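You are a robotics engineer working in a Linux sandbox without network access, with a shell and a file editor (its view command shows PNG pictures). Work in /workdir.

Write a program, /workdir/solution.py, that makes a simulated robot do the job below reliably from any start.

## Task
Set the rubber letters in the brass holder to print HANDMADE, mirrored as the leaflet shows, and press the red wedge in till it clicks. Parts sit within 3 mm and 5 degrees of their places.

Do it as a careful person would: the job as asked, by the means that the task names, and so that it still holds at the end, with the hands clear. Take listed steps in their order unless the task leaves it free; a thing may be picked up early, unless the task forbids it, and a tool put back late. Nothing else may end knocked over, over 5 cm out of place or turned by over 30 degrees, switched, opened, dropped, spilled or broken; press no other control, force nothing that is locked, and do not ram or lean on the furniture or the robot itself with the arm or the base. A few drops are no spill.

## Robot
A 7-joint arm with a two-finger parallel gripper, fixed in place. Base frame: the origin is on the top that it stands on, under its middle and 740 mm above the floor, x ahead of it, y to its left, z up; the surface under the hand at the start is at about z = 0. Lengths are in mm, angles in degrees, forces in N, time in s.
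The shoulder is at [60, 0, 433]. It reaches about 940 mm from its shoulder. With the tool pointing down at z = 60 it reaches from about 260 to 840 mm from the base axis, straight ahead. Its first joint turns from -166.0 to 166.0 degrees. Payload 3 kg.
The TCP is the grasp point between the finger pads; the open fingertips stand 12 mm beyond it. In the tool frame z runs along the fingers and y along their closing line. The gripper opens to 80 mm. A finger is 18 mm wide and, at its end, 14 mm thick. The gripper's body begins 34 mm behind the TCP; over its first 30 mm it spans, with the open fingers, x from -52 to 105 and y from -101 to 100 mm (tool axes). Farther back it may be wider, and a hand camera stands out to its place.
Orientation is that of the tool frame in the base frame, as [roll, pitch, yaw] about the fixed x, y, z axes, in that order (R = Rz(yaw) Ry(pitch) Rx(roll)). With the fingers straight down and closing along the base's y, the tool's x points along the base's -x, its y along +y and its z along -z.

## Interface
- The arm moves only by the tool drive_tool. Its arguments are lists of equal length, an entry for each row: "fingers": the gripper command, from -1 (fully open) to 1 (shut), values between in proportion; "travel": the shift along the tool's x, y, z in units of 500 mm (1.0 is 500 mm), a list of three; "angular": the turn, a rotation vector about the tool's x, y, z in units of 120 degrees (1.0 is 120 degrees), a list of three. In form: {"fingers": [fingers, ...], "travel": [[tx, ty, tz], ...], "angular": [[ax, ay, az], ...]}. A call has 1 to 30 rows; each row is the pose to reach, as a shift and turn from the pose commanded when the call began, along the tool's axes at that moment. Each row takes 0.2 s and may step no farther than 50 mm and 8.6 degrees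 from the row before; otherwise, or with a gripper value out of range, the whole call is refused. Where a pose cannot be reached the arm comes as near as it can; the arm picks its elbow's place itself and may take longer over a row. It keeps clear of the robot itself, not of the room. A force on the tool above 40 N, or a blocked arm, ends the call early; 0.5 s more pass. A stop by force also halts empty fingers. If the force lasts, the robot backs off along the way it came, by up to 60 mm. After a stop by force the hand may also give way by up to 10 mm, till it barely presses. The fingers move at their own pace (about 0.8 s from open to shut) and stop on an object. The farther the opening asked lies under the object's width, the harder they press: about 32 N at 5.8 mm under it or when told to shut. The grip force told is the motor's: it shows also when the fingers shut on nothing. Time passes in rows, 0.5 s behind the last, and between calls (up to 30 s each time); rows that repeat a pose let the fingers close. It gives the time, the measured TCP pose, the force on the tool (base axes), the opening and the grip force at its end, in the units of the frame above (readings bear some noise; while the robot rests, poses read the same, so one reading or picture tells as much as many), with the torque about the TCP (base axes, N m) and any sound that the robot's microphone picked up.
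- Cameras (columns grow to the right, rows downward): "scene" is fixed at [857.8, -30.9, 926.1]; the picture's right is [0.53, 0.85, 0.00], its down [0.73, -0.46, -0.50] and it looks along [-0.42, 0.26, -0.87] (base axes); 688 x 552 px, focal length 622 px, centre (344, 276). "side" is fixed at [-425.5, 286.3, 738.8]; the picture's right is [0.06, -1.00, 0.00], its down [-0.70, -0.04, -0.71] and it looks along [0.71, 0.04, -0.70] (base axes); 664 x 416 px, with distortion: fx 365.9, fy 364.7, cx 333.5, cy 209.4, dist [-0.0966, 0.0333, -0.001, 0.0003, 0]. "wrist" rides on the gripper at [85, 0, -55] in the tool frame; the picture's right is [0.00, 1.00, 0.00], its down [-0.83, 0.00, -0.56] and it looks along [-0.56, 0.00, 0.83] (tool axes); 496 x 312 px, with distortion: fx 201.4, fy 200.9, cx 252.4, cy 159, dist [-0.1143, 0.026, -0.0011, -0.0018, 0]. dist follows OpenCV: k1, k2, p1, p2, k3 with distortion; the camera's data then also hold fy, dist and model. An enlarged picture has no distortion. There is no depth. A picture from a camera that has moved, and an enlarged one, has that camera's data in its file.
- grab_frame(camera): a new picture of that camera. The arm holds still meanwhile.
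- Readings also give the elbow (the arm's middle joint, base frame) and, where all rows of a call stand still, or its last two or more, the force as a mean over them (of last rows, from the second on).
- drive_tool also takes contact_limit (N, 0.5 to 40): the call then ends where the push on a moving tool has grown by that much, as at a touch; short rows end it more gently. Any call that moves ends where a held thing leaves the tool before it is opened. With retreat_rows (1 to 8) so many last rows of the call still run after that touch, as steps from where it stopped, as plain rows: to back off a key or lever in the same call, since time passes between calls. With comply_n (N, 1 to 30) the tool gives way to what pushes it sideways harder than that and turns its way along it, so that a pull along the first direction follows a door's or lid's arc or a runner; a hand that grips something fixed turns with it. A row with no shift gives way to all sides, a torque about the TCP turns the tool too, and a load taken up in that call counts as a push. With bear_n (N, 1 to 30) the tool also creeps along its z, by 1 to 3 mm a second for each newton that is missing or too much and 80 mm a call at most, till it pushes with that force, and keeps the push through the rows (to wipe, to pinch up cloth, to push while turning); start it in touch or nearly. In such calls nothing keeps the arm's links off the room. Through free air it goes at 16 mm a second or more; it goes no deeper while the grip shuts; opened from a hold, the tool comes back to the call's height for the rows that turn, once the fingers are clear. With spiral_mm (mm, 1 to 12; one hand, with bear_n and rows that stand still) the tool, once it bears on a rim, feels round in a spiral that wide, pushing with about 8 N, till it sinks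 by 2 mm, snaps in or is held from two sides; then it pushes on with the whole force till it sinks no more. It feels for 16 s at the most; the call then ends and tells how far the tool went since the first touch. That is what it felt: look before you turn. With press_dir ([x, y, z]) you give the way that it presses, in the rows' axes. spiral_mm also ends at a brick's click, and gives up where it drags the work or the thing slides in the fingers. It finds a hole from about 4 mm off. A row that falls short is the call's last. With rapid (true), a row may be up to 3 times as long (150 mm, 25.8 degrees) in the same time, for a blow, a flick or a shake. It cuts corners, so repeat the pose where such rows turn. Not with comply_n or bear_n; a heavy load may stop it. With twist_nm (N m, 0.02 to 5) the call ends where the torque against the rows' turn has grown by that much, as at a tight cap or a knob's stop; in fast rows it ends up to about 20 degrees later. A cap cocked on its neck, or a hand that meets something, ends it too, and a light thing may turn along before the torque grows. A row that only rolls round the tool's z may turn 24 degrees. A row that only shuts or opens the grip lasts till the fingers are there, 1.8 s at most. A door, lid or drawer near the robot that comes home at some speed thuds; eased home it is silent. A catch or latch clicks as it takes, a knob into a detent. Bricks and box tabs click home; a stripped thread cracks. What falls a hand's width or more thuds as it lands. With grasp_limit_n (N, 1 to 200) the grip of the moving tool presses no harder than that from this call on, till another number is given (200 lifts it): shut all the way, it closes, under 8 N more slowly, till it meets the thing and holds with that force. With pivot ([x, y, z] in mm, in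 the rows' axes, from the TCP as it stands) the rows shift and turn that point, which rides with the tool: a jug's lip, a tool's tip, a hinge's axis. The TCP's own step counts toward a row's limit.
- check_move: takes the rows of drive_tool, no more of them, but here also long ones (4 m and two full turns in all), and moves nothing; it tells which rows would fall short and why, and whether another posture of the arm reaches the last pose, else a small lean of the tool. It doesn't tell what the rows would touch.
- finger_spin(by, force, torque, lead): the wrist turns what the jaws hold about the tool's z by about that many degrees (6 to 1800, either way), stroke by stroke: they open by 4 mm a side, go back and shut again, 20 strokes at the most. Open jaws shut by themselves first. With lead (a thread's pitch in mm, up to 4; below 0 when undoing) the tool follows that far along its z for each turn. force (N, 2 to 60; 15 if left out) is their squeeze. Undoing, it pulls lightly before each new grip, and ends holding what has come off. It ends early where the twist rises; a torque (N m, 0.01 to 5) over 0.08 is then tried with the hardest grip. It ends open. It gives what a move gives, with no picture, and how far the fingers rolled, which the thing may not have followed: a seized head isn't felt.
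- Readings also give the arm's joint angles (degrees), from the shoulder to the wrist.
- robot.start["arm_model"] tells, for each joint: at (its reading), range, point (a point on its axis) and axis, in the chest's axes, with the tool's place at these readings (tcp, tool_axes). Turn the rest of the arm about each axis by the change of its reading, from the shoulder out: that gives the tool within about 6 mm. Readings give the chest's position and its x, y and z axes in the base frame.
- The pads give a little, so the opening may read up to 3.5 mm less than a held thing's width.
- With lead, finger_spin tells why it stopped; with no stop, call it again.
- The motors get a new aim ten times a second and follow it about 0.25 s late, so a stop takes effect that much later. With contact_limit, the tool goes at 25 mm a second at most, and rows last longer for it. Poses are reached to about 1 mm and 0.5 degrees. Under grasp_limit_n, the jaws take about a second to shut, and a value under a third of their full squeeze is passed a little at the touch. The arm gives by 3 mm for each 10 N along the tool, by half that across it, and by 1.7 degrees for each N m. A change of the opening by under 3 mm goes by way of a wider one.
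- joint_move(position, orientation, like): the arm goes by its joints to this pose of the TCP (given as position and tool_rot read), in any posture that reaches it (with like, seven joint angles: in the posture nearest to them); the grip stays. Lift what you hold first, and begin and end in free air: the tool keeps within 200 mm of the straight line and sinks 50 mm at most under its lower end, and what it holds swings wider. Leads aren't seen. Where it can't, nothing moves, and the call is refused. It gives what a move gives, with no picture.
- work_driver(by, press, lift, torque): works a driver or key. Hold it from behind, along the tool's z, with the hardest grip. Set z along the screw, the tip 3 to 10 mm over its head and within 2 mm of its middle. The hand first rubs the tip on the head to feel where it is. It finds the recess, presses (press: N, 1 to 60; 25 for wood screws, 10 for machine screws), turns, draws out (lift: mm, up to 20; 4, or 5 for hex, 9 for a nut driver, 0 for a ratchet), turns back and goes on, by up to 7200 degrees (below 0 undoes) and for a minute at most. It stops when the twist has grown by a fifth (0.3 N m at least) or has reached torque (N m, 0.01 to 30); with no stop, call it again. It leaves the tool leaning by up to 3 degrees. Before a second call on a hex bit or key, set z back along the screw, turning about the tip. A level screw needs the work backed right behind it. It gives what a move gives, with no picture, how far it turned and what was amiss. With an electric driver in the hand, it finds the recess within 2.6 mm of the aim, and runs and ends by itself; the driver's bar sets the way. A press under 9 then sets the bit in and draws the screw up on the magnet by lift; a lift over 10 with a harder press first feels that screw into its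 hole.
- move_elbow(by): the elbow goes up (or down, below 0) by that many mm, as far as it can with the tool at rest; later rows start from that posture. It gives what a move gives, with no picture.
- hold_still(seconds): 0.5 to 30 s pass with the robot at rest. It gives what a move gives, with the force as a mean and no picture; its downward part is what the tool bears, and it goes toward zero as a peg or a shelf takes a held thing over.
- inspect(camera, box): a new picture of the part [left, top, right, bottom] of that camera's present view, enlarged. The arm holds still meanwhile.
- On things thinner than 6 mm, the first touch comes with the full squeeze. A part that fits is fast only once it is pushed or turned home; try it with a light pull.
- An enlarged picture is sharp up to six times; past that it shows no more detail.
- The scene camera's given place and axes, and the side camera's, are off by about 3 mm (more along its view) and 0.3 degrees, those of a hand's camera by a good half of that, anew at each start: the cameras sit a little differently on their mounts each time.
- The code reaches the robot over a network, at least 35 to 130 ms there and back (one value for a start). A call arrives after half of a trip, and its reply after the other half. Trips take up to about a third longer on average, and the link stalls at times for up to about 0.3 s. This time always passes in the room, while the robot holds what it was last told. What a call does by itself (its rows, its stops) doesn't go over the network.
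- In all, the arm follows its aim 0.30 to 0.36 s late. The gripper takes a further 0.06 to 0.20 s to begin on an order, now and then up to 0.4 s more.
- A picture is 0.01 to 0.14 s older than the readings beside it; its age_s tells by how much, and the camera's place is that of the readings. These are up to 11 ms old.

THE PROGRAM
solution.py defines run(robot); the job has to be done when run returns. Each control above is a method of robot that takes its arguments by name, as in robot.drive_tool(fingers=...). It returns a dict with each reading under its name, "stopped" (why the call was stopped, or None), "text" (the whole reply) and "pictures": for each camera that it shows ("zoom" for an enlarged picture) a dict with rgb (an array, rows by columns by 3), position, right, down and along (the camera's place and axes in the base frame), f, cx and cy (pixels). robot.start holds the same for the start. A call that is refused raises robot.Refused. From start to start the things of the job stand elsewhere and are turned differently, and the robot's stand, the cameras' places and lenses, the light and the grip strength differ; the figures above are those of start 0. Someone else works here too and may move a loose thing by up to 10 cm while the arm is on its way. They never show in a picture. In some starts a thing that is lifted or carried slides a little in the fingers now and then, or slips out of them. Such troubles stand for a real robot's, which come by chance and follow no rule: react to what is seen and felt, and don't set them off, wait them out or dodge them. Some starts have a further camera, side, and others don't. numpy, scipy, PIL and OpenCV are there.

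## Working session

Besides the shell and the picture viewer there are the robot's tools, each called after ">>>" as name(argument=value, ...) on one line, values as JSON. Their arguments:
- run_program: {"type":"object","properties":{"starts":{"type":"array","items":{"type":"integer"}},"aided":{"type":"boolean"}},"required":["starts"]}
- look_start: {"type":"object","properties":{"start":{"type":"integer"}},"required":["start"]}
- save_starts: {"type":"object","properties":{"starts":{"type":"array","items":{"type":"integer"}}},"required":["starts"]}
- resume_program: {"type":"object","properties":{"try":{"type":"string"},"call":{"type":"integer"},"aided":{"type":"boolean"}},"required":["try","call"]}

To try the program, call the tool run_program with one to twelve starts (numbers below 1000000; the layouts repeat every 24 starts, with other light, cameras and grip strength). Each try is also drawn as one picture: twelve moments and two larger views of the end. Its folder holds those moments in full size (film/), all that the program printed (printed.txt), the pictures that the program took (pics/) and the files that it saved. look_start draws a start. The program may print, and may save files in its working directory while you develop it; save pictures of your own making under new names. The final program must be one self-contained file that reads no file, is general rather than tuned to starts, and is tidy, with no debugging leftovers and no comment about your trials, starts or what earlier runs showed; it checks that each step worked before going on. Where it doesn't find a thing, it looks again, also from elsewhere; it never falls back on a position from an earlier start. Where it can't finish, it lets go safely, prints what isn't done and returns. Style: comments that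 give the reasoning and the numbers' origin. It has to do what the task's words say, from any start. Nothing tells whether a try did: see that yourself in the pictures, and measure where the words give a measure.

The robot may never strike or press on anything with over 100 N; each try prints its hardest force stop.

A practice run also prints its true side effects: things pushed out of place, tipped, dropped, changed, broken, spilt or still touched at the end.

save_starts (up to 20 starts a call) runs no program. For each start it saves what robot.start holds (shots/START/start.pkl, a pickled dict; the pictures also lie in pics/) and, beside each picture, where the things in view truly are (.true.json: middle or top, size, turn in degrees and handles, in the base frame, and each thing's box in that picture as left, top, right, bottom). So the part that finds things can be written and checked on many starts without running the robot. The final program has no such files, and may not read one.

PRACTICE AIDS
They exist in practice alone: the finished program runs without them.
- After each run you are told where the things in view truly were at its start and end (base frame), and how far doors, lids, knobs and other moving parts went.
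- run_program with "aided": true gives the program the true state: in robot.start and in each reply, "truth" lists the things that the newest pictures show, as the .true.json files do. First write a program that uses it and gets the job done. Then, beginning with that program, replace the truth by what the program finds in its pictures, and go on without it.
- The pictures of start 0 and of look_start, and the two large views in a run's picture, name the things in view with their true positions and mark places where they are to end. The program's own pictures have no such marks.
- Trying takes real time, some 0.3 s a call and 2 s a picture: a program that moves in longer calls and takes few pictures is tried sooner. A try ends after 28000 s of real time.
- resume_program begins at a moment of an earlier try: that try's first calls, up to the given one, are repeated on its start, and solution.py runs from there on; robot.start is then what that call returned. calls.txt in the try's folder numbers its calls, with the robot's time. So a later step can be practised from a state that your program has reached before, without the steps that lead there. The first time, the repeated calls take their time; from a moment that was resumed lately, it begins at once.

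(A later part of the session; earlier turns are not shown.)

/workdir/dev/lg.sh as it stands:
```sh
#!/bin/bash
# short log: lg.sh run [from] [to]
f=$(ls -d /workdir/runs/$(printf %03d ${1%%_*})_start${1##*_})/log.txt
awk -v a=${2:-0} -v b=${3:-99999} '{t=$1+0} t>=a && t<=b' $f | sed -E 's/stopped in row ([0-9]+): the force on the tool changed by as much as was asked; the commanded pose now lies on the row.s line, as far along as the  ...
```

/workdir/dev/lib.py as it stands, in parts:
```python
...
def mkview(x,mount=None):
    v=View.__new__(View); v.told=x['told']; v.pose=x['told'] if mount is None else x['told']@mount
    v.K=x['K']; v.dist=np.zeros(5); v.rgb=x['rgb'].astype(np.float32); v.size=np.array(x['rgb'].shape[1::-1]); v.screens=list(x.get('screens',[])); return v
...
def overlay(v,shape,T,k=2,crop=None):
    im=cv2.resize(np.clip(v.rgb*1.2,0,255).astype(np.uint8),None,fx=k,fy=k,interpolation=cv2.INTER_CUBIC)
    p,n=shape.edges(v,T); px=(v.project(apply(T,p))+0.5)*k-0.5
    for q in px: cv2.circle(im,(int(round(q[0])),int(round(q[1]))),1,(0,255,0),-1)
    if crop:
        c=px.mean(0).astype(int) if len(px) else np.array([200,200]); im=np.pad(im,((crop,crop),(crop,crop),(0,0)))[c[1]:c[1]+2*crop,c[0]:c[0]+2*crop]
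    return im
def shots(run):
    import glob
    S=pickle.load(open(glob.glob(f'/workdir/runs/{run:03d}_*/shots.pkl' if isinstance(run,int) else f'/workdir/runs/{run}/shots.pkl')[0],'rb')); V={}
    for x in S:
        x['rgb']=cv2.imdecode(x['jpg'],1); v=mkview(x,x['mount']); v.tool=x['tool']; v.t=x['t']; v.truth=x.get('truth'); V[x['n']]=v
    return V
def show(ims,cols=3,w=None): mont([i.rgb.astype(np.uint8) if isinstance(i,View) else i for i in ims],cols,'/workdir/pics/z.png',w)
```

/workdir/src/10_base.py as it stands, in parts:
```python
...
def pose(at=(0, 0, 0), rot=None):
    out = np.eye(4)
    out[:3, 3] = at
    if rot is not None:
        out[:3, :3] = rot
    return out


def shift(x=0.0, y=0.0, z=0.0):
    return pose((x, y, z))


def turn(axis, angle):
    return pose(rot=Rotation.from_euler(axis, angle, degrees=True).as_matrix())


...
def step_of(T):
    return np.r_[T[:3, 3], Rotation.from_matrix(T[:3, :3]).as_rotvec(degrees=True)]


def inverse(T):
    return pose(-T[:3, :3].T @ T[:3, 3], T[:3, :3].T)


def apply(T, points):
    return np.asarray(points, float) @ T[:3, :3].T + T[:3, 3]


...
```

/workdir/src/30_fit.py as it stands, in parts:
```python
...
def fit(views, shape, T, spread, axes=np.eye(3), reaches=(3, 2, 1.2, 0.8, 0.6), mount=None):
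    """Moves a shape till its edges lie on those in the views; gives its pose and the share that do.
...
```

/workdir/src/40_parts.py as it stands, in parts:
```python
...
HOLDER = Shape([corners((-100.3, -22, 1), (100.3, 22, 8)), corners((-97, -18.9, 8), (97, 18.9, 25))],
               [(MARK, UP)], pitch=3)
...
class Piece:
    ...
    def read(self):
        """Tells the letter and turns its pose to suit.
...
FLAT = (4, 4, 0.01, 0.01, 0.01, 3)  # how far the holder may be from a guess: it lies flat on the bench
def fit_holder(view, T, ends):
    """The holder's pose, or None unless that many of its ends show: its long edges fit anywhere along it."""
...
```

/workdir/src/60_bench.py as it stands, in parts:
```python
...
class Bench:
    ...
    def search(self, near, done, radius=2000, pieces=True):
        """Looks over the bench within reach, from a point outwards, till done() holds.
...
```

```bash
cd /workdir && SKIP='^ ?[0-9.]+ (study|bring|see_hold|place|grip|advance|confirm|seated|look|examine|find_holder|fit seated|fit fit_holder|check_row)' W=150 dev/lg.sh 18_15 140 950 | grep -v "see -> True" | head -110
```

```text
 146.1 see -> False #39 <S [101.2 215. 24.1] up[0.0, 0.0, 1.0] n1 0.45 0.22 0.09> truth ter s err [-0.8 0 0.1]
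 163.8 take -> Grip(w20 [ -0.9 0. 16.1 173.8 0. 46.9] J[ 78. 18. 2. 159. 4. 33. 3.]) 
 170.2 track_holder -> True [ 356.1 162.5 0. 0 0 -142.3] err [1.1 0.5] -0.3
 177.4 fit refit #[44] [-1.5 0.3 -1.4 0 -0.4 0.1] 0.86 ()
 177.4 insert (<E [ 98.7 249.8 24.1] up[0.0, 0.0, 1.0] n4 0.58 0.32 0.52>, Grip(w20 [ 0.8 -0.3 17.5 173.9 0. 46.3] J[ 78. 18. 2. 159. 4. 33. 3.]), [-7
 191.7 force [417.9, 210.8, 43.1] [-0.3, -0.5, 3.4]
 197.8 insert -> True 
 197.8 take (<D [215.8 137.5 18.1] up[0.0, 0.0, 1.0] n1 0.79 0.12 0.38>, Grip(w20 [ 4. 0 17. 169.1 0 61.6] J[-15. 21. 35. 168. 49. 28. 6.]))
 222.4 take -> Grip(w20 [ 4.5 0 17.9 169.3 0. 61.2] J[-15. 21. 35. 168. 49. 28. 6.]) 
 230.7 track_holder -> True [ 356.3 162. 0. 0 0 -142.3] err [1.3 0. ] -0.3
 238.2 fit refit #[51] [-0.5 0.4 -1.9 0.1 -0.9 0. ] 0.87 ()
 238.2 insert (<D [216. 136.6 18.1] up[0.0, 0.0, 1.0] n3 0.82 0.15 0.42>, Grip(w20 [ 5.3 -0.4 19.8 169.7 0 59.9] J[-15. 21. 35. 168. 49. 28. 6.]), [-5
 256.1 STOP touch r12 [398.3, 194.8, 46.2] [-2.3, -0.5, 1.6] 19.2 []
 262.9 insert -> True 
 262.9 take (<A [500.6 349.8 18. ] up[0.0, 0.0, 1.0] n1 0.57 0.54 0.56>, Grip(w20 [ 2. 0. 13. 0. 180. 0.] J[ 39. 37. 0 121. 0 22. -15.]))
 287.8 take -> Grip(w20 [ 1.4 0 12.4 0. 179.9 0. ] J[ 39. 37. 0 121. 0 22. -15.]) 
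 293.8 track_holder -> True [ 357.7 164.3 0. 0 0 -142.3] err [1.7 2.3] -0.3
 297.4 fit refit #[59] [-1.3 0.3 -1.4 0.1 0.8 -0.1] 0.89 ()
 297.4 insert (<A [501.3 349.5 18.2] up[0.0, 0.0, 1.0] n3 0.59 0.52 0.59>, Grip(w20 [ 2.5 -0.3 13.9 0. 179.2 0. ] J[ 39. 37. 0 121. 0 22. -15.]), [-38
 306.1 STOP touch r6 [383.5, 185.2, 55.2] [0.0, -0.2, -0.3] 19.3 []
 316.9 STOP touch r3 [384.1, 184.2, 49.2] [-0.2, -0.1, -0.6] 19.3 []
 320.7 STOP touch r12 [383.6, 183.7, 41.3] [-0.5, 0.0, 0.8] 19.3 []
 326.9 insert -> True 
 330.4 track_holder -> True [ 356.5 162.5 0. 0 0 -142.4] err [0.5 0.5] -0.4
 330.4 take (<M [775.3 380.6 18. ] up[0.0, 0.0, 1.0] n2 0.74 0.30 0.58>, Grip(w20 [ 6. 0. 15. 0 -170. 0.] J[ 30. 71. -1. 55. -3. 44. -156.]))
 360.2 take -> Grip(w20 [ 5.9 0 15.8 0. -170.2 0 ] J[ 30. 71. -1. 55. -3. 44. -156.]) 
 365.6 track_holder -> True [ 358.2 164.8 0. 0 0 -142.4] err [2.2 2.8] -0.4
 371.9 fit refit #[68] [ 0.2 -0.1 -0.2 0.1 1.3 0. ] 0.85 ()
 371.9 insert (<M [776.2 379.8 18.1] up[0.0, 0.0, 1.0] n4 0.74 0.28 0.53>, Grip(w20 [ 5.3 0.1 16.1 0 -171.5 0 ] J[ 30. 71. -1. 55. -3. 44. -156.]), [-
 376.7 STOP touch r6 [366.0, 171.5, 78.4] [-0.4, -0.8, 0.9] 19.1 []
 380.5 STOP touch r5 [367.7, 169.3, 78.1] [0.0, -0.1, 1.0] 19.1 []
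 384.0 STOP touch r4 [366.0, 172.1, 78.3] [-0.6, -0.9, 0.1] 19.1 []
 395.5 STOP touch r7 [366.5, 169.2, 57.6] [0.1, 0.2, -0.6] 19.1 []
 400.6 STOP touch r7 [364.9, 171.7, 57.9] [0.7, -0.4, 0.1] 19.1 []
 411.1 STOP touch r7 [366.0, 170.1, 51.2] [-0.9, -1.0, 0.0] 19.1 []
 414.8 STOP touch r11 [365.4, 170.0, 43.2] [-0.5, -0.4, 0.6] 19.1 []
 420.9 insert -> True 
 424.2 track_holder -> True [ 356.5 162.7 0. 0 0 -142.5] err [ 0.5 -0.3] -0.5
 424.2 take (<D [823.3 127.2 18. ] up[0.0, 0.0, 1.0] n1 0.58 0.07 0.17>, Grip(w20 [ 4. 0 15. 0. 170. -0.] J[ 7. 66. 3. 65. 8. 44. -62.]))
 457.7 take -> Grip(w20 [ 4.4 0 14.5 0 170.1 0 ] J[ 7. 66. 3. 65. 8. 44. -62.]) 
 463.5 track_holder -> False [ 356.5 162.7 0. 0 0 -142.5] err [ 0.5 -0.3] -0.5
 468.6 track_holder -> True [ 356.2 162.7 0. 0 0 -142.4] err [ 0.2 -0.3] -0.4
 472.9 fit refit #[80] [-1.1 0.2 0.2 0 0.4 0. ] 0.90 ()
 472.9 insert (<D [822.8 127. 18.2] up[0.0, 0.0, 1.0] n3 0.57 0.07 0.17>, Grip(w20 [ 5.4 -0.2 14.3 0. 169.7 0. ] J[ 7. 66. 3. 65. 8. 44. -62.]), [ 1.5
 482.5 STOP touch r6 [348.7, 156.4, 55.5] [-0.8, 0.2, -0.1] 19.1 []
 489.3 STOP touch r6 [349.1, 156.2, 55.8] [-0.3, 1.4, 1.2] 19.1 []
 501.6 STOP touch r5 [350.2, 159.1, 49.0] [-0.5, -0.9, -0.3] 19.1 []
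 505.2 STOP touch r10 [349.8, 158.8, 42.0] [-0.5, -0.9, 0.8] 19.1 []
 511.5 insert -> True 
 511.5 take (<N [562.3 367.9 18. ] up[0.0, 0.0, 1.0] n2 0.58 0.21 0.25>, Grip(w20 [ 2. 0 13. 0. 180. 0.] J[ 36. 43. 0 108. 0 29. -101.]))
 536.6 take -> Grip(w20 [ 1.7 0 13.4 0. -179.6 0 ] J[ 36. 43. 0 108. 0 29. -101.]) 
 539.7 track_holder -> True [ 359.1 165.6 0. 0 0 -142.4] err [3.1 2.6] -0.4
 544.5 fit refit #[87] [-0.2 0.1 0.1 0 0.8 0. ] 0.88 ()
 544.5 insert (<N [562.7 368.4 18.2] up[0.0, 0.0, 1.0] n4 0.56 0.18 0.25>, Grip(w20 [ 1.7 -0.1 13.3 0 179.6 0. ] J[ 36. 43. 0 108. 0 29. -101.]), [21.
 549.1 STOP touch r5 [338.1, 150.0, 76.7] [0.3, 1.1, 0.8] 19.3 []
 552.6 STOP touch r4 [339.5, 149.2, 76.9] [0.1, 0.3, 1.0] 19.3 []
 556.6 STOP touch r5 [336.8, 150.2, 75.8] [-0.2, -0.8, 1.4] 19.3 []
 564.7 STOP touch r7 [338.0, 148.1, 54.5] [-1.6, 0.6, 0.0] 19.3 []
 569.6 STOP touch r6 [336.4, 149.9, 55.7] [0.5, -0.3, 0.1] 19.3 []
 576.5 STOP touch r5 [337.3, 148.5, 47.9] [-2.8, -1.2, -0.5] 19.3 []
 580.1 STOP touch r11 [336.7, 148.2, 40.8] [0.1, 0.1, 1.7] 19.3 []
 586.2 insert -> True 
 589.5 track_holder -> True [ 356.5 162.7 0. 0 0 -142.4] err [ 0.5 -0.3] -0.4
 589.5 take (<A [223.8 368.2 24.1] up[0.0, 0.0, 1.0] n2 0.57 0.54 0.57>, Grip(w20 [ 4. 0. 15. 0 170. 0.] J[ 41. 27. 19. 154. -2. -4. -58.]))
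 600.8 take (<A [227.2 373.2 18.1] up[0.0, 0.0, 1.0] n3 0.58 0.51 0.58>, Grip(w20 [ 4. 0. 15. 0 170. -0.] J[ 43. 27. 18. 153. -2. -4. -56.]))
 623.4 take -> Grip(w20 [ 3.8 0 14.4 0 170.1 0. ] J[ 43. 27. 18. 153. -2. -4. -56.]) 
 625.9 STOP the held thing left the tool; the commanded pose is now the measured one [321.9, 309.3, 111.2] [0.2, 0.2, 0.6] 0.0 []
 625.9 TRAVEL FAILED [ 30.2 19.3 0 153. 0 7.7 -187.4] [ 36.3 23.5 10.1 153. -4.5 1.5 -113.9]
 628.4 track_holder -> True [ 357.7 164.6 0. 0 0 -142.4] err [1.7 1.6] -0.4
 628.4 take_stock ()
 628.4 search ([321.9 309.3 0. ], ., 130)
 632.9 search -> True 
 632.9 take (<A [255.5 362.9 18. ] up[0.0, 0.0, 1.0] n1 0.57 0.52 0.56>, Grip(w20 [ 4. 0 15. 0. 170. -0.] J[ 36. 27. 21. 152. 3. 0 -76.]))
 659.7 take -> Grip(w20 [ 3.2 0. 14.5 0. 169.8 0 ] J[ 36. 27. 21. 152. 3. 0 -76.]) 
 663.4 track_holder -> True [ 356.2 162.4 0. 0 0 -141.6] err [ 0.2 -0.6] 0.4
 666.5 fit refit #[104] [-0.8 0.2 0.1 0 0. 0 ] 0.90 ()
 666.5 insert (<A [254.8 362.2 18.2] up[0.0, 0.0, 1.0] n3 0.57 0.47 0.57>, Grip(w20 [ 4. -0.2 14.4 0 169.8 0. ] J[ 36. 27. 21. 152. 3. 0 -76.]), [41.5
 677.9 STOP touch r7 [320.5, 134.9, 50.6] [-1.1, -1.2, -0.4] 19.4 []
 681.7 STOP touch r11 [320.0, 134.4, 42.0] [0.1, 0.2, -0.1] 19.4 []
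 687.8 insert -> True 
 687.8 take (<H [162.7 351.9 18.1] up[0.0, 0.0, 1.0] n1 0.54 0.13 0.21>, Grip(w20 [ 2. 0. 13. 0. 180. 0.] J[ 74. 22. 0. 157. 0. 1. -32.]))
 714.5 take -> Grip(w20 [ 3.2 0. 13.3 0 -179.8 0 ] J[ 74. 22. 0. 157. 0. 1. -32.]) 
 720.3 track_holder -> True [ 356. 162.7 0. 0 0 -142.1] err [0 -0.3] -0.1
 730.9 fit refit #[111] [-0.2 0.1 0.5 -0.1 -0.3 0 ] 0.93 ()
 730.9 insert (<H [162.7 352.4 18.2] up[0.0, 0.0, 1.0] n3 0.55 0.14 0.22>, Grip(w20 [ 3.4 -0.1 12.8 0 -179.5 0 ] J[ 74. 22. 0. 157. 0. 1. -32.]), [61.
 738.9 STOP touch r6 [302.8, 120.8, 54.3] [-0.6, 0.0, 0.0] 19.2 []
 743.3 STOP touch r5 [303.3, 120.3, 55.2] [-1.1, 1.6, 0.2] 19.2 []
 753.2 force [301.6, 121.8, 49.0] [2.1, -1.9, 1.1]
 754.8 STOP touch r5 [303.1, 122.8, 48.4] [2.5, -1.7, -0.2] 19.2 []
 755.7 force [302.6, 122.8, 48.6] [3.8, -3.6, 0.8]
 758.6 STOP touch r12 [301.5, 122.0, 40.6] [0.9, -0.8, -0.4] 19.2 []
 765.4 insert -> True 
 768.1 track_holder -> True [ 355.7 162.8 0. 0 0 -142.6] err [ 0.7 -0.2] -0.6
 772.2 take (<H [305. 123.6 27. ] up[0.0, 0.0, 1.0] n1 0.81 0.29 0.26>, Grip(w20 [ 4. 0 17. -177.3 0. -31.3] J[ 32. 16. -4. 163. -6. 21. -4.]))
 798.6 take -> Grip(w20 [ 4. 0. 16.5 177.2 0 31.8] J[ 32. 16. -4. 163. -6. 21. -4.]) 
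 802.4 track_holder -> True [ 356. 162.4 0. 0 0 -142.5] err [ 1. -0.6] -0.5
 807.4 fit refit #[121] [-0.6 0.5 -0.9 0. -0.9 0. ] 0.89 ()
 807.4 insert (<H [305.2 124.2 27.1] up[0.0, 0.0, 1.0] n3 0.81 0.25 0.27>, Grip(w20 [ 4.9 -0.5 17.3 177.4 0. 30.3] J[ 32. 16. -4. 163. -6. 21. -4.]), 
 825.4 STOP touch r12 [304.0, 122.5, 43.6] [-0.1, -0.4, 0.9] 19.1 []
 831.7 insert -> True 
 835.6 track_holder -> True [ 355.2 162.8 0. 0 0 -142.6] err [ 0.2 -0.2] -0.6
 839.2 track_holder -> True [ 355.4 162.5 0. 0 0 -142.5] err [ 0.4 -0.5] -0.5
 845.4 track_holder -> True [ 355.7 163. 0. 0 0 -142.6] err [0.7 0. ] -0.6
 845.4 take (<wedge [774.1 185.6 28.2] up[0.0, 0.0, 1.0] n2 >, Grip(w20 [ 4. 0. 15. 0 170. -0.] J[18. 58. -4. 80. -9. 37. 56.]))
 879.7 take -> Grip(w20 [ 3.9 0 14.8 0. 169.7 0. ] J[18. 58. -4. 80. -9. 37. 56.]) 
 885.5 STOP None [538.9, 217.7, 145.6] [-0.4, -0.8, 0.0] 19.8 ['heard: thud']
 886.7 STOP the held thing left the tool; the commanded pose is now the measured one [532.0, 218.4, 145.8] [0.6, -0.2, 0.0] 0.0 []
 886.7 TRAVEL FAILED [ 31.2 15.7 -0.6 143.7 -3.3 40.5 -183.8] [ 25.7 29.1 -0.2 123.5 -5.7 39.1 -106.9]
 889.4 track_holder -> True [ 355.8 163. 0. 0 0 -142.4] err [0.8 0. ] -0.4
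 889.4 take_stock ()
```

```bash
cd /workdir && cat > /tmp/b.py <<'E'
exec(open('/workdir/dev/lib.py').read())
import re
rows=[]
for r in sorted(glob.glob('/workdir/runs/01[78]_*/log.txt')):
    L=open(r).read().splitlines(); pic=None
    for l in L:
        m=re.search(r'fit fit_holder #\[(\d+)\] \[(.*)\] ([\d.]+)',l)
        if m: pic=int(m.group(1)); share=float(m.group(3))
        m=re.search(r'track_holder  -> True \[(.*)\] err \[(.*)\] (\S+)',l)
        if m:
            yaw=float(m.group(1).split()[-1]); e=np.array(m.group(2).split()+[0],float)
            rows.append((r.split('/')[3],pic,share,*(apply(turn('z',-yaw),e)[:2]),float(m.group(3))))
A=np.array([x[3:] for x in rows]); print(len(rows),A.mean(0),A.std(0))
for x in rows:
    if abs(x[3])>1.5 or abs(x[4])>1.2 or abs(x[5])>0.9: print(x[0],x[1],x[2],np.round(x[3:],1))
E
OMP_NUM_THREADS=1 python3 /tmp/b.py; sed -n 225,293p src/40_parts.py; sed -n 1,150p src/30_fit.py
```

```text
337 [-0.12 -0.08 -0.03] [0.8  0.6  0.44]
017_start0 6 0.68 [ 0.1  1.3 -0.3]
017_start0 58 0.63 [-1.8 -0.4 -0.6]
017_start13 5 0.69 [-2.5 -0.6  0.3]
017_start14 107 0.67 [ 1.5  0.7 -0. ]
017_start2 110 0.65 [-1.8 -0.6  0.4]
017_start3 8 0.64 [1.9 0.4 0. ]
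017_start5 91 0.74 [-0.2 -1.  -1. ]
017_start6 14 0.7 [ 2.5 -2.  -0.5]
017_start6 54 0.75 [-0.7 -1.  -1. ]
017_start6 61 0.78 [-0.3 -1.2 -1. ]
017_start6 73 0.77 [-0.7 -1.2 -1.1]
017_start6 114 0.79 [-0.6 -1.1 -1.1]
017_start6 127 0.79 [-0.6 -0.1 -1. ]
017_start6 133 0.8 [-0.6 -1.  -1. ]
017_start6 152 0.75 [-0.8 -1.2 -1. ]
017_start6 156 0.74 [-0.7  0.  -1. ]
018_start1 5 0.64 [0.1 1.6 0.2]
018_start10 13 0.69 [1.7 0.4 0.6]
018_start11 8 0.57 [-4.4 -0.  -0.2]
018_start11 50 0.73 [ 0.5 -1.2  0. ]
018_start11 66 0.76 [-0.1 -1.3 -0.3]
018_start11 148 0.71 [ 0.4 -1.4  0.1]
018_start12 6 0.65 [-1.7  0.4  0.1]
018_start13 5 0.68 [-2.5 -0.7  0.3]
018_start15 6 0.67 [-0.1  1.5 -0.5]
018_start15 57 0.64 [-2.8 -0.8 -0.3]
018_start15 66 0.63 [-3.5 -0.9 -0.4]
018_start15 85 0.62 [-4.  -0.2 -0.4]
018_start15 96 0.58 [-2.3 -0.2 -0.4]
018_start23 51 0.57 [-2.  -1.   0.5]
018_start23 132 0.63 [ 1.8 -0.3 -0. ]
018_start3 6 0.68 [1.7 0.3 0. ]
018_start4 5 0.71 [0.4 1.7 0. ]
018_start8 28 0.67 [0.  1.7 0.1]
018_start9 5 0.66 [-3.1 -0.9 -0.5]
            return
        votes = np.array([face_votes(self.looks, block @ TYPE_FACE) + 0.5 * face_votes(self.looks, block @ LABEL_FACE)
                          for block in BLOCK_TURNS])
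        votes[0] += 0.015  # a tie leaves the pose as it is
        block, glyph = np.unravel_index(votes.argmax(), votes.shape)
        self.pose = self.pose @ BLOCK_TURNS[block]
        self.looks = [(view, T @ BLOCK_TURNS[block]) for view, T in self.looks]
        # The closest pair of glyphs, D and O, differ by 0.1.
        best = votes[block, glyph]
        self.margins = best, best - np.delete(votes, glyph, 1).max(), best - np.delete(votes[:, glyph], block).max()
        named = best > 0.2 and best - np.delete(votes, glyph, 1).max() > 0.04
        self.name = list(GLYPHS)[glyph] if named else None
        self.oriented = named and best - np.delete(votes[:, glyph], block).max() > 0.08

    def refit(self, view):
        """Finds the piece again in a view, about where it was; false if it doesn't show there."""
        T, share = fit_piece(view, self.shape, self.pose)
        # Its pose so far wins a tie.
        found = [(share + 0.03, self.shape, T)] + candidates(view, self.centre, 12, (self.level,))
        share, _, T = max((entry for entry in found if entry[1] is self.shape), key=lambda entry: entry[0])
        if share > GOOD_FIT - 0.05:
            self.note(view, T)
        return share > GOOD_FIT - 0.05


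def match_holder(view, near):
    """The holder's rough pose near a point, with either end as its x, and its score."""
    score, T = 0.0, pose(near * (1, 1, 0))
    for reach in (110, 25):  # once more from where it was found, as the perspective there differs
        found = match(view, HOLDER, [pose(T[:3, 3]) @ turn("z", yaw) for yaw in range(0, 180, 4)], reach)
        score, T = found[0] if found else (0.0, T)
    return T, score


def ends_shown(view, brass, T):
    """For each end of the holder in plain view, how well the brass stops there: up to 1."""
    scores = []
    for end in (T, T @ turn("z", 180)):
        # Lines 3 to 4 mm inside and outside the end's lower and upper edges.
        inside, beyond = (apply(end, [(x, y, z) for x, z in lines for y in range(-16, 17, 4)])
                          for lines in (((97, 3), (94, 22)), ((104, 0), (101, 28))))
        beyond = view.on_plane(view.project(beyond), np.zeros(3))
        beyond = beyond[~hidden(moved(T, HOLDER_BOXES), view.eye, beyond, 1.5)]
        inside, beyond = (spots[view.shows(spots) & ~hidden(view.screens, view.eye, spots, 1.5)]
                          for spots in (inside, beyond))
        if min(len(inside), len(beyond)) > 3:
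            scores.append(sample(brass, view.project(inside)[None]).mean() - sample(brass, view.project(beyond)[None]).mean())
    return np.array(scores)


FLAT = (4, 4, 0.01, 0.01, 0.01, 3)  # how far the holder may be from a guess: it lies flat on the bench


def fit_holder(view, T, ends):
    """The holder's pose, or None unless that many of its ends show: its long edges fit anywhere along it."""
    brass, slides = (warmth(view) > 0.35).astype(np.float32), np.arange(-30, 31, 1.5)
    for reaches in ((7, 5, 3), (3, 2)):
        T, _ = fit([view], HOLDER, T, FLAT, reaches=reaches)
        scores = np.array([(ends_shown(view, brass, T @ shift(x)) - 0.3).sum() for x in slides])
        T = T @ shift(np.median(slides[scores > scores.max() - 0.1]))
    T, share = fit([view], HOLDER, T, FLAT, reaches=(3, 2, 1.4, 1, 0.8, 0.6))
    return T if share > 0.45 and (ends_shown(view, brass, T) > 0.6).sum() >= ends else None


def mark_seen(view, T):
    """Whether the red mark is where a pose of the holder has it."""
    spots = apply(T, np.mgrid[87:97:2.0, -5:6:2.0, 25:26].reshape(3, -1).T)
    spots = spots[view.shows(spots) & ~hidden(view.screens, view.eye, spots)]
    return len(spots) > 10 and (redness(view, spots) > 0.45).mean() > 0.25

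# ---------------------------------------------------------------------------------------------
# Fitting solid models to the edges in pictures
# ---------------------------------------------------------------------------------------------

class Shape:
    """Convex parts, and outlines drawn on them, as points along their edges.

    An outline is a closed polygon with the normal of the face that bears it.
    """

    def __init__(self, parts, outlines=(), pitch=1.5):
        self.vertices = np.vstack(parts)
        self.half = np.abs(self.vertices).max(0)
        self.planes, lines = [], []
        for part in parts:
            planes = np.unique(ConvexHull(part).equations.round(5), axis=0)
            self.planes.append(planes)
            on_plane = np.abs(part @ planes[:, :3].T + planes[:, 3]) < 1e-2
            for a, b in itertools.combinations(range(len(part)), 2):
                normals = planes[on_plane[a] & on_plane[b], :3]
                if len(normals) == 2:
                    lines.append((part[a], part[b], *normals))
        for polygon, normal in outlines:
            lines += [(a, b, normal, normal) for a, b in zip(polygon, np.roll(polygon, -1, 0))]
        rows = []
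        for a, b, first, second in lines:
            count = int(round(length(b - a) / pitch))
            rows += [(a + (b - a) * (k + 0.5) / count, (b - a) / length(b - a), first, second)
                     for k in range(count)]
        self.points, self.along, *self.normals = np.array(rows, float).transpose(1, 0, 2)

    def hides(self, eye, points):
        """Whether the shape is between an eye and each point, all in its own frame."""
        hidden = np.zeros(len(points), bool)
        for planes in self.planes:
            start = points @ planes[:, :3].T + planes[:, 3] + 0.15  # a point on a face is not hidden by it
            rate = (eye - points) @ planes[:, :3].T
            cross = -start / np.where(np.abs(rate) < 1e-9, 1e-9, rate)
            enter = np.where(rate < 0, cross, 0).max(1).clip(0)
            hidden |= enter < np.where(rate >= 0, cross, 1).min(1).clip(None, 1)
        return hidden

    def edges(self, view, T, bold=False):
        """The edge points that a view shows, with their normals in the picture.

        Soft creases between two faces that are both in view are left out: they hardly show.
        The bold edges are the outer contour and the outlines.
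        """
        eye = apply(inverse(T), view.eye)
        first, second = (((eye - self.points) * normal).sum(1) > 0 for normal in self.normals)
        bend = (self.normals[0] * self.normals[1]).sum(1)
        keep = (first | second) & ~(first & second & (bend > 0.5) & (bend < 0.999))
        keep &= ~self.hides(eye, self.points) & view.shows(apply(T, self.points), 3)
        if bold:
            behind = self.points + (self.points - eye)
            keep &= (bend > 0.999) | ((first ^ second) & ~self.hides(eye, behind))
        keep[keep] = ~hidden(view.screens, view.eye, apply(T, self.points[keep]))
        points = self.points[keep]
        along = view.project(apply(T, points + 0.2 * self.along[keep])) - view.project(apply(T, points))
        return points, along[:, ::-1] * (1, -1) / (length(along)[:, None] + 1e-9)


def tints(rgb):
    """Red over blue and red over green, as logarithms, which a shadow hardly changes."""
    logs = np.log(rgb + 8)
    return logs[..., :1] - logs[..., 2:0:-1]


def find_edges(view, pixels, normals, reach, by_tint):
    """For each point, the offset along its normal of the likeliest edge, and that edge's contrast.

    Tint alone passes over shadows and highlights; plain colours place an edge without bias.
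    """
    sigma = max(0.8, reach / 7)
    offsets = np.linspace(-reach - sigma, reach + sigma, 41)
    profile = sample(blur(view.rgb, sigma), pixels[:, None] + offsets[:, None] * normals[:, None])
    if by_tint:
        profile = 0.5 * tints(profile)
    else:
        profile = profile @ np.array([[0.25, 0.25, 0.25], [1.2, 0, -1.2], [1.2, -1.2, 0]]).T
        profile /= profile[..., :1].mean(1, keepdims=True) + 20
    slope = length(np.gradient(profile, offsets, axis=1)) * sigma
    peak = (slope[:, 1:-1] >= slope[:, :-2]) & (slope[:, 1:-1] > slope[:, 2:])
    best = (peak * np.sqrt(slope[:, 1:-1]) * np.exp(-0.7 * (offsets[1:-1] / reach) ** 2)).argmax(1)
    rows = np.arange(len(pixels))
    before, at, after = (slope[rows, best + k] for k in range(3))
    between = np.clip(0.5 * (after - before) / (2 * at - before - after + 1e-9), -0.5, 0.5)
    return offsets[best + 1] + between * (offsets[1] - offsets[0]), at * peak[rows, best]


def fit(views, shape, T, spread, axes=np.eye(3), reaches=(3, 2, 1.2, 0.8, 0.6), mount=None):
    """Moves a shape till its edges lie on those in the views; gives its pose and the share that do.

    The spread says how far it may be from T: three shifts and three turns along the given axes.
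    Each round looks for edges within one of the reaches; the wide ones use only the bold edges and
    tint, so as not to catch on a parallel edge nearby. With a mount, the hand camera's place is
    solved for too and given as a third result.
    """
    frame = pose(T[:3, 3], axes)
    # The hand camera is said to be off by about 1.7 mm and 0.17 degrees.
    spread = np.array([*spread, *([2, 2, 2, 0.2, 0.2, 0.2] if mount is not None else [])], float)
    state = np.r_[np.zeros(6), step_of(mount) if mount is not None else []]

    def placed(state):
        if mount is not None:
            for view in views:
                view.pose = view.told @ nudge(state[6:])
        return frame @ nudge(state) @ inverse(frame) @ T

    def across(state):
        """Where each edge point lies along its normal, in mm."""
        now = placed(state)
        return np.concatenate([(view.project(apply(now, points)) * normals).sum(1) / scale
                               for view, points, normals, scale in seen])

    share = 0.0
    for reach in reaches:
        now, seen, offsets, contrast = placed(state), [], [], []
        for view in views:
            points, normals = shape.edges(view, now, bold=reach > 1.5)
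            if len(points):
                scale = view.scale(apply(now, points.mean(0)))
                found = find_edges(view, view.project(apply(now, points)), normals, max(reach * scale, 2),
                                   by_tint=reach > 1.5)
                seen.append((view, points, normals, scale))
                offsets.append(found[0] / scale)
                contrast.append(found[1])
        if sum(map(len, offsets)) < 20:
            share = 0.0
            break
        offsets, contrast, here = np.concatenate(offsets), np.concatenate(contrast), across(state)
        slopes = np.array([across(state + 0.01 * unit) - here for unit in np.eye(len(state))]).T / 0.01
        # Sensor noise gives contrasts up to about 0.015. An edge point counts as good to 0.4 mm,
        # more than its own noise, as neighbours err alike.
        trust, step = np.clip((contrast - 0.012) / 0.04, 0, 1), np.zeros(len(state))
        for _ in range(5):
            weights = trust / (1 + ((offsets - slopes @ step) / (0.35 * reach)) ** 2) ** 2 / 0.4 ** 2
            step = np.linalg.solve(slopes.T * weights @ slopes + np.diag(spread ** -2),
                                   slopes.T @ (weights * offsets) - state / spread ** 2)
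        state = state + step
        share = np.mean(np.exp(-((offsets - slopes @ step) / 0.3) ** 2) * (contrast > 0.02))
    return (placed(state), share) + ((nudge(state[6:]),) if mount is not None else ())


def warmth(view):
    """How much warmer than the bench each pixel is: the fingers 0.15, rubber 0.3, wood 0.5, brass 0.9.

    The grey bench is the coldest thing that fills much of a picture, so it gives the camera's cast.
    """
```

```bash
cd /workdir && cat > /tmp/a.py <<'E'
exec(open('/workdir/dev/lib.py').read())
ims=[]
for run,ns in (('018_start15',(66,85,96)),('018_start11',(8,)),('018_start23',(51,)),('017_start2',(110,))):
  V=shots(run)
  for n in ns:
    v=V[n]; t=[t for t in v.truth if 'holder' in t['name']][0]; T0=pose(np.array(t['centre'])*(1,1,0))@turn('z',t['yaw'])
    T=fit_holder(v,T0,1); print(n,step_of(inverse(T0)@T))
    ims.append(cv2.resize(overlay(v,HOLDER,T),(930,585)))
show(ims,2)
E
OMP_NUM_THREADS=1 python3 /tmp/a.py
```

```text
66 [-3.4  -0.9   0.   -0.    0.   -0.33]
85 [-4.05 -0.12  0.   -0.    0.   -0.35]
96 [-2.35 -0.14  0.   -0.    0.   -0.43]
8 [-4.32  0.02 -0.01  0.   -0.01 -0.2 ]
51 [-2.03 -0.99  0.   -0.    0.01  0.55]
110 [-1.83 -0.65  0.    0.    0.    0.41]
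```

View /workdir/pics/z.png

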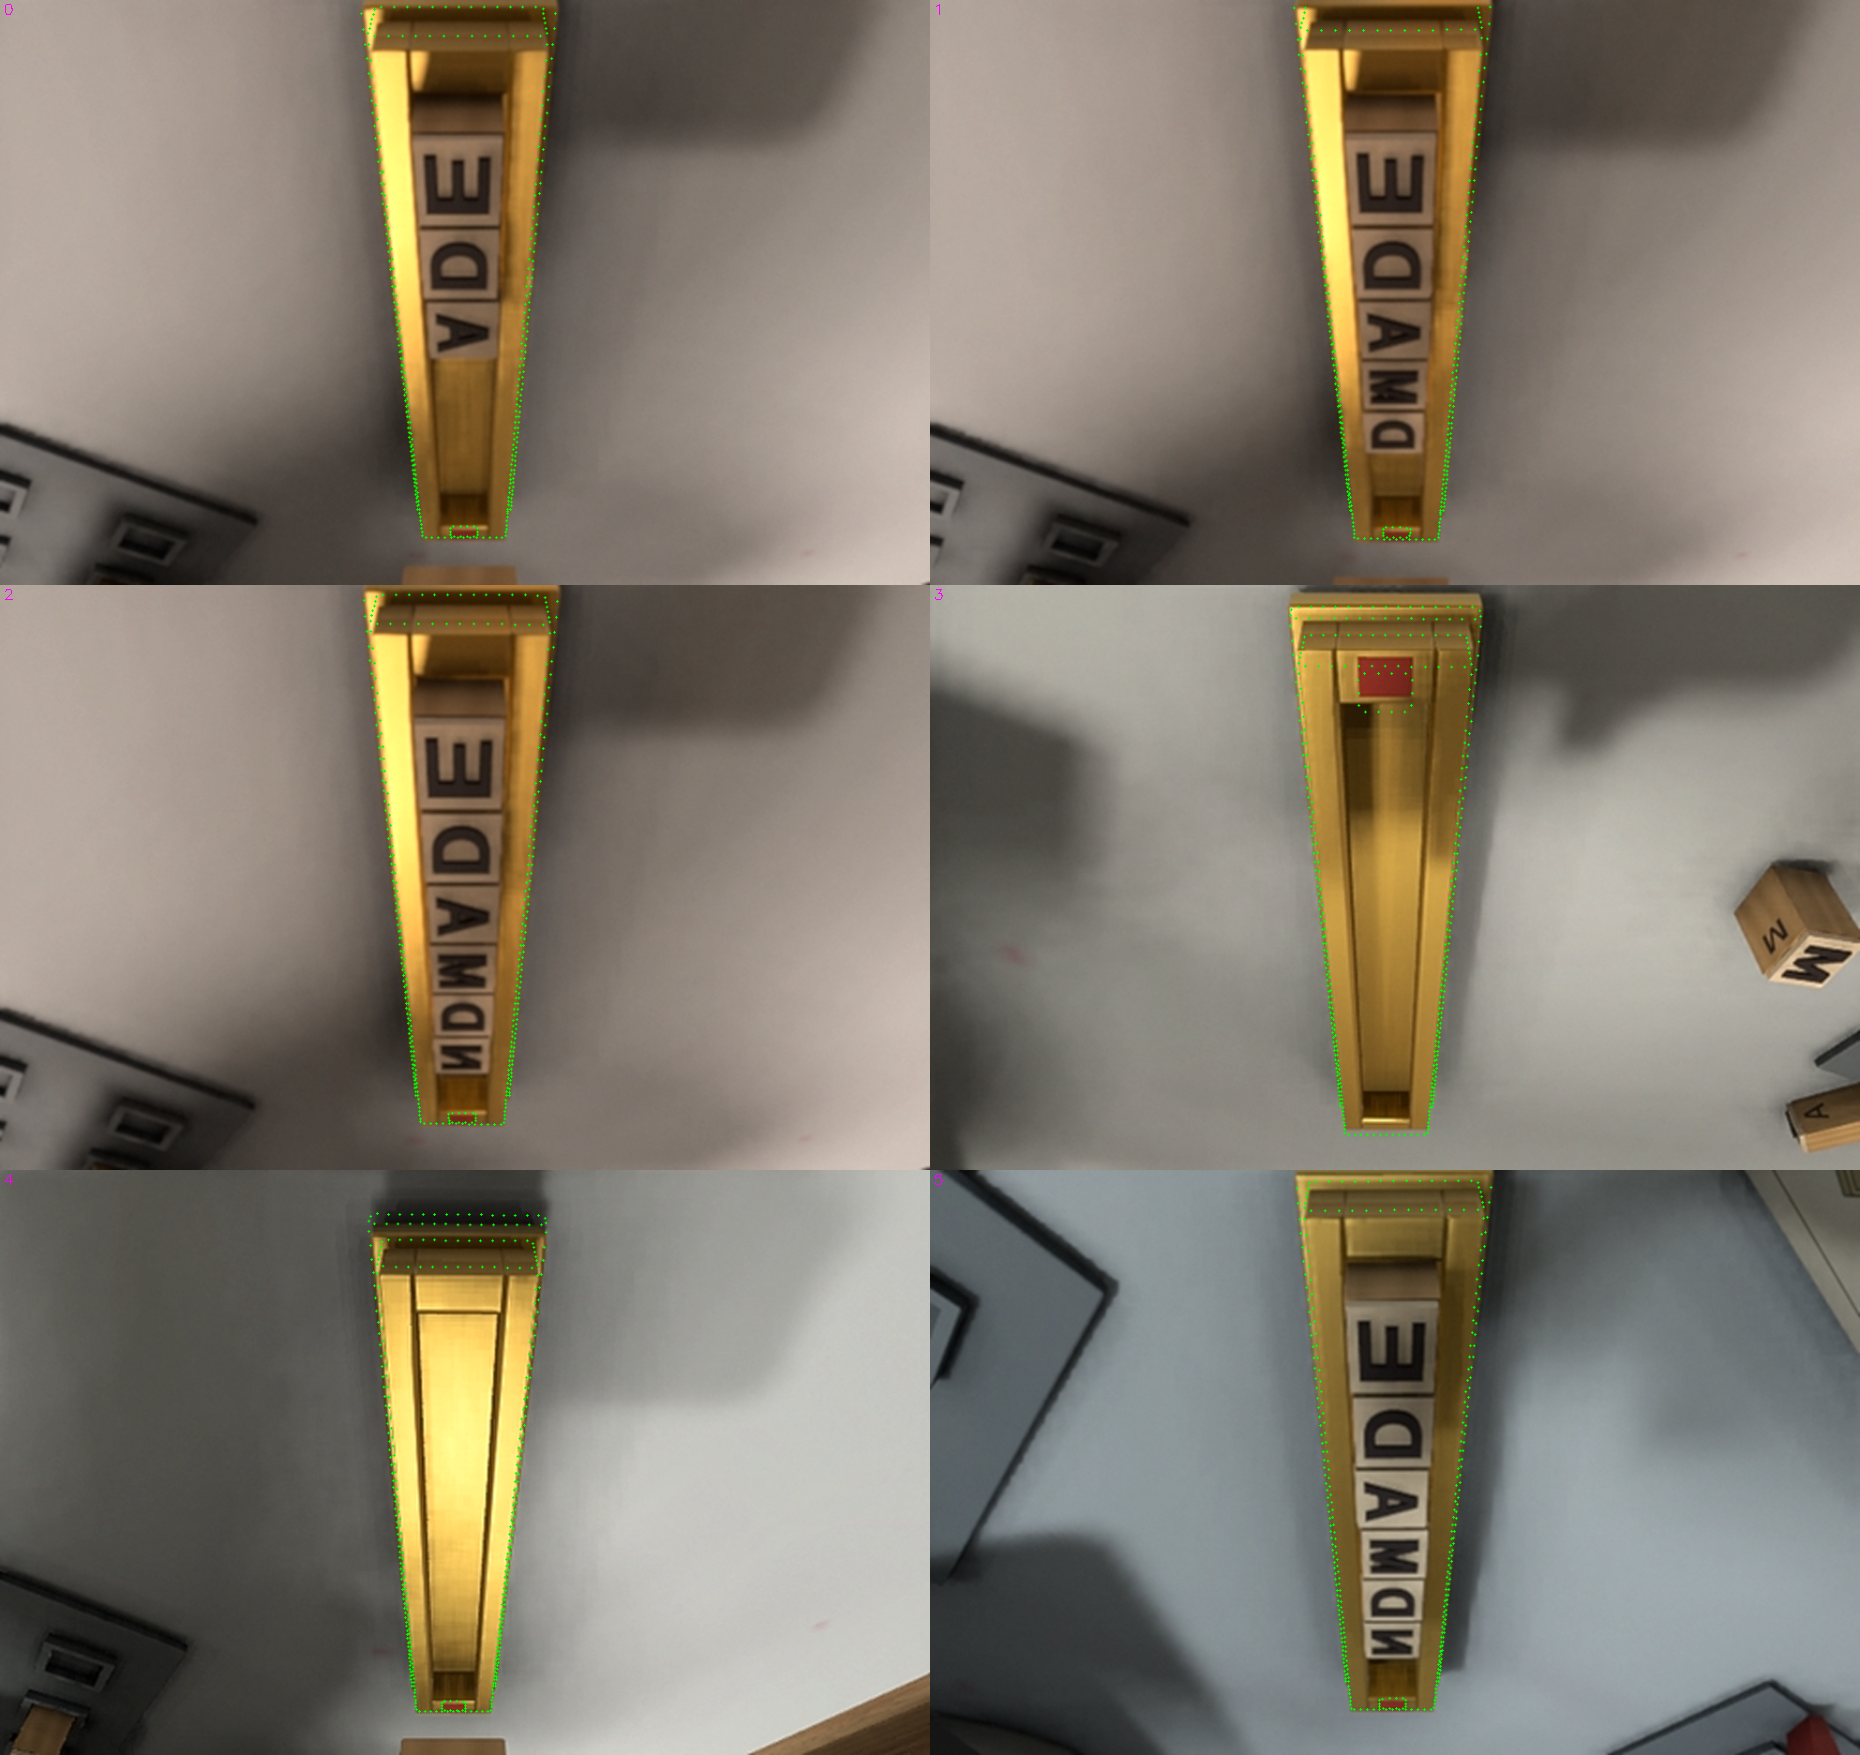

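```bash
cd /workdir && cat > /tmp/c.py <<'E'
exec(open('/workdir/dev/lib.py').read())
import re
cases=[]
for r in sorted(glob.glob('/workdir/runs/01[78]_*/log.txt')):
    L=open(r).read().splitlines(); pic=None
    try: V=shots(r.split('/')[3])
    except Exception: continue
    for l in L:
        m=re.search(r'fit fit_holder #\[(\d+)\]',l)
        if m: pic=int(m.group(1))
        m=re.search(r'track_holder  -> True \[(.*)\] err \[(.*)\] (\S+)',l)
        if m and pic>22:
            s=np.array(m.group(1).split(),float); T=pose(s[:3])@turn('z',s[5]); e=np.array(m.group(2).split()+[0],float)
            T0=pose(s[:3]-e)@turn('z',s[5]-float(m.group(3))); v=V[pic]
            cases.append((r.split('/')[3],pic,dict(rgb=v.rgb.astype(np.uint8),told=v.pose,K=v.K,screens=v.screens),T,T0))
pickle.dump(cases,open('/tmp/hc.pkl','wb')); print(len(cases))
E
OMP_NUM_THREADS=1 python3 /tmp/c.py; cat > /tmp/d.py <<'E'
exec(open('/workdir/dev/lib.py').read())
cases=pickle.load(open('/tmp/hc.pkl','rb')); out=[]; t0=time.time()
k=int(sys.argv[1])
for run,pic,x,T,T0 in cases[k::2]:
    v=mkview(x); res=[]
    for dx in (0,-2,2,-4,4):
        F,s=fit([v],HOLDER,T@shift(dx),FLAT,reaches=(1.4,1,0.8,0.6)); res.append((s,*step_of(inverse(T0)@F)[[0,1,5]]))
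    eye=apply(inverse(T0),v.eye)
    out.append((run,pic,step_of(inverse(T0)@T)[0],abs(eye[0])>abs(eye[1]),np.array(res)))
pickle.dump(out,open(f'/tmp/ho{k}.pkl','wb')); print(time.time()-t0)
E
export OMP_NUM_THREADS=1; python3 /tmp/d.py 0 & python3 /tmp/d.py 1; wait; cat > /tmp/f.py <<'E'
import pickle,numpy as np
np.set_printoptions(precision=2,suppress=True,linewidth=200)
o=sum((pickle.load(open(f'/tmp/ho{k}.pkl','rb')) for k in (0,1)),[])
for end in (True,False):
  q=[x for x in o if x[3]==end]; e0=np.array([x[2] for x in q]); print('end' if end else 'side',len(q),e0.mean().round(2),e0.std().round(2),np.abs(e0).max().round(1))
  for bonus in (0,0.01,0.02):
    e=np.array([x[4][np.argmax(x[4][:,0]+np.r_[bonus,0,0,0,0]),1] for x in q]); print('  ',bonus,e.mean().round(2),e.std().round(2),np.sort(np.abs(e))[-5:])
for x in o:
    b=x[4][np.argmax(x[4][:,0]),1]
    if abs(x[2])>1.5 or abs(b)>1.5: print(x[0],x[1],x[3],x[4][:,0],x[4][:,1])
E
python3 /tmp/f.py
```

```text
318
48.575597286224365
49.265841245651245
end 175 -0.22 0.74 4.0
   0 -0.2 0.83 [2.64 2.84 3.93 3.98 4.68]
   0.01 -0.17 0.75 [1.65 2.48 2.64 3.93 4.68]
   0.02 -0.17 0.79 [1.65 1.74 3.93 4.34 4.68]
side 143 0.05 0.6 1.8
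   0 0.03 0.65 [1.37 1.52 1.55 1.56 1.57]
   0.01 0.06 0.63 [1.37 1.52 1.55 1.56 1.57]
   0.02 0.08 0.62 [1.37 1.52 1.55 1.57 1.82]
017_start0 58 True [0.65 0.62 0.67 0.6  0.56] [-1.74 -3.62 -0.58 -5.8   2.  ]
017_start14 53 False [0.68 0.7  0.71 0.61 0.58] [ 1.35  0.92  1.57 -2.69  5.63]
017_start14 107 False [0.67 0.66 0.65 0.59 0.54] [ 1.52  1.29  1.78 -2.68  5.67]
017_start7 58 True [0.72 0.7  0.67 0.73 0.67] [-0.21 -2.05  1.5  -3.98  2.91]
018_start11 99 True [0.76 0.72 0.69 0.79 0.7 ] [-0.39 -2.35  1.09 -4.68  2.93]
018_start15 85 True [0.62 0.61 0.63 0.62 0.64] [-4.34 -5.67 -2.12 -8.22 -0.36]
018_start15 96 True [0.61 0.58 0.66 0.6  0.61] [-2.37 -4.58 -0.35 -5.6   0.92]
018_start15 138 True [0.76 0.76 0.72 0.75 0.72] [-0.5  -2.84  0.5  -5.01  2.71]
018_start23 132 False [0.61 0.63 0.62 0.58 0.55] [ 1.82  1.56  1.99 -2.13  5.92]
018_start9 40 True [0.73 0.75 0.67 0.7  0.66] [-1.12 -2.64  1.07 -4.78  3.27]
018_start9 141 True [0.78 0.79 0.75 0.75 0.74] [-0.81 -2.48  1.15 -4.66  3.3 ]
017_start2 110 True [0.66 0.64 0.67 0.59 0.61] [-1.74 -3.93 -0.36 -5.58  1.54]
017_start7 135 False [0.66 0.68 0.68 0.6  0.59] [ 1.25  0.99  1.55 -3.14  5.72]
018_start15 57 True [0.6  0.6  0.67 0.59 0.59] [-2.73 -4.91 -0.86 -5.96  0.48]
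018_start15 66 True [0.62 0.6  0.65 0.59 0.64] [-3.39 -5.74 -0.84 -8.   -0.02]
018_start23 51 True [0.58 0.57 0.63 0.54 0.56] [-2.02 -3.96 -0.19 -5.49  1.49]
018_start4 84 True [0.68 0.7  0.68 0.59 0.72] [-0.33 -1.47  1.82 -3.69  3.93]
018_start9 47 True [0.67 0.69 0.66 0.61 0.6 ] [-0.58 -1.65  1.1  -3.84  3.87]
```

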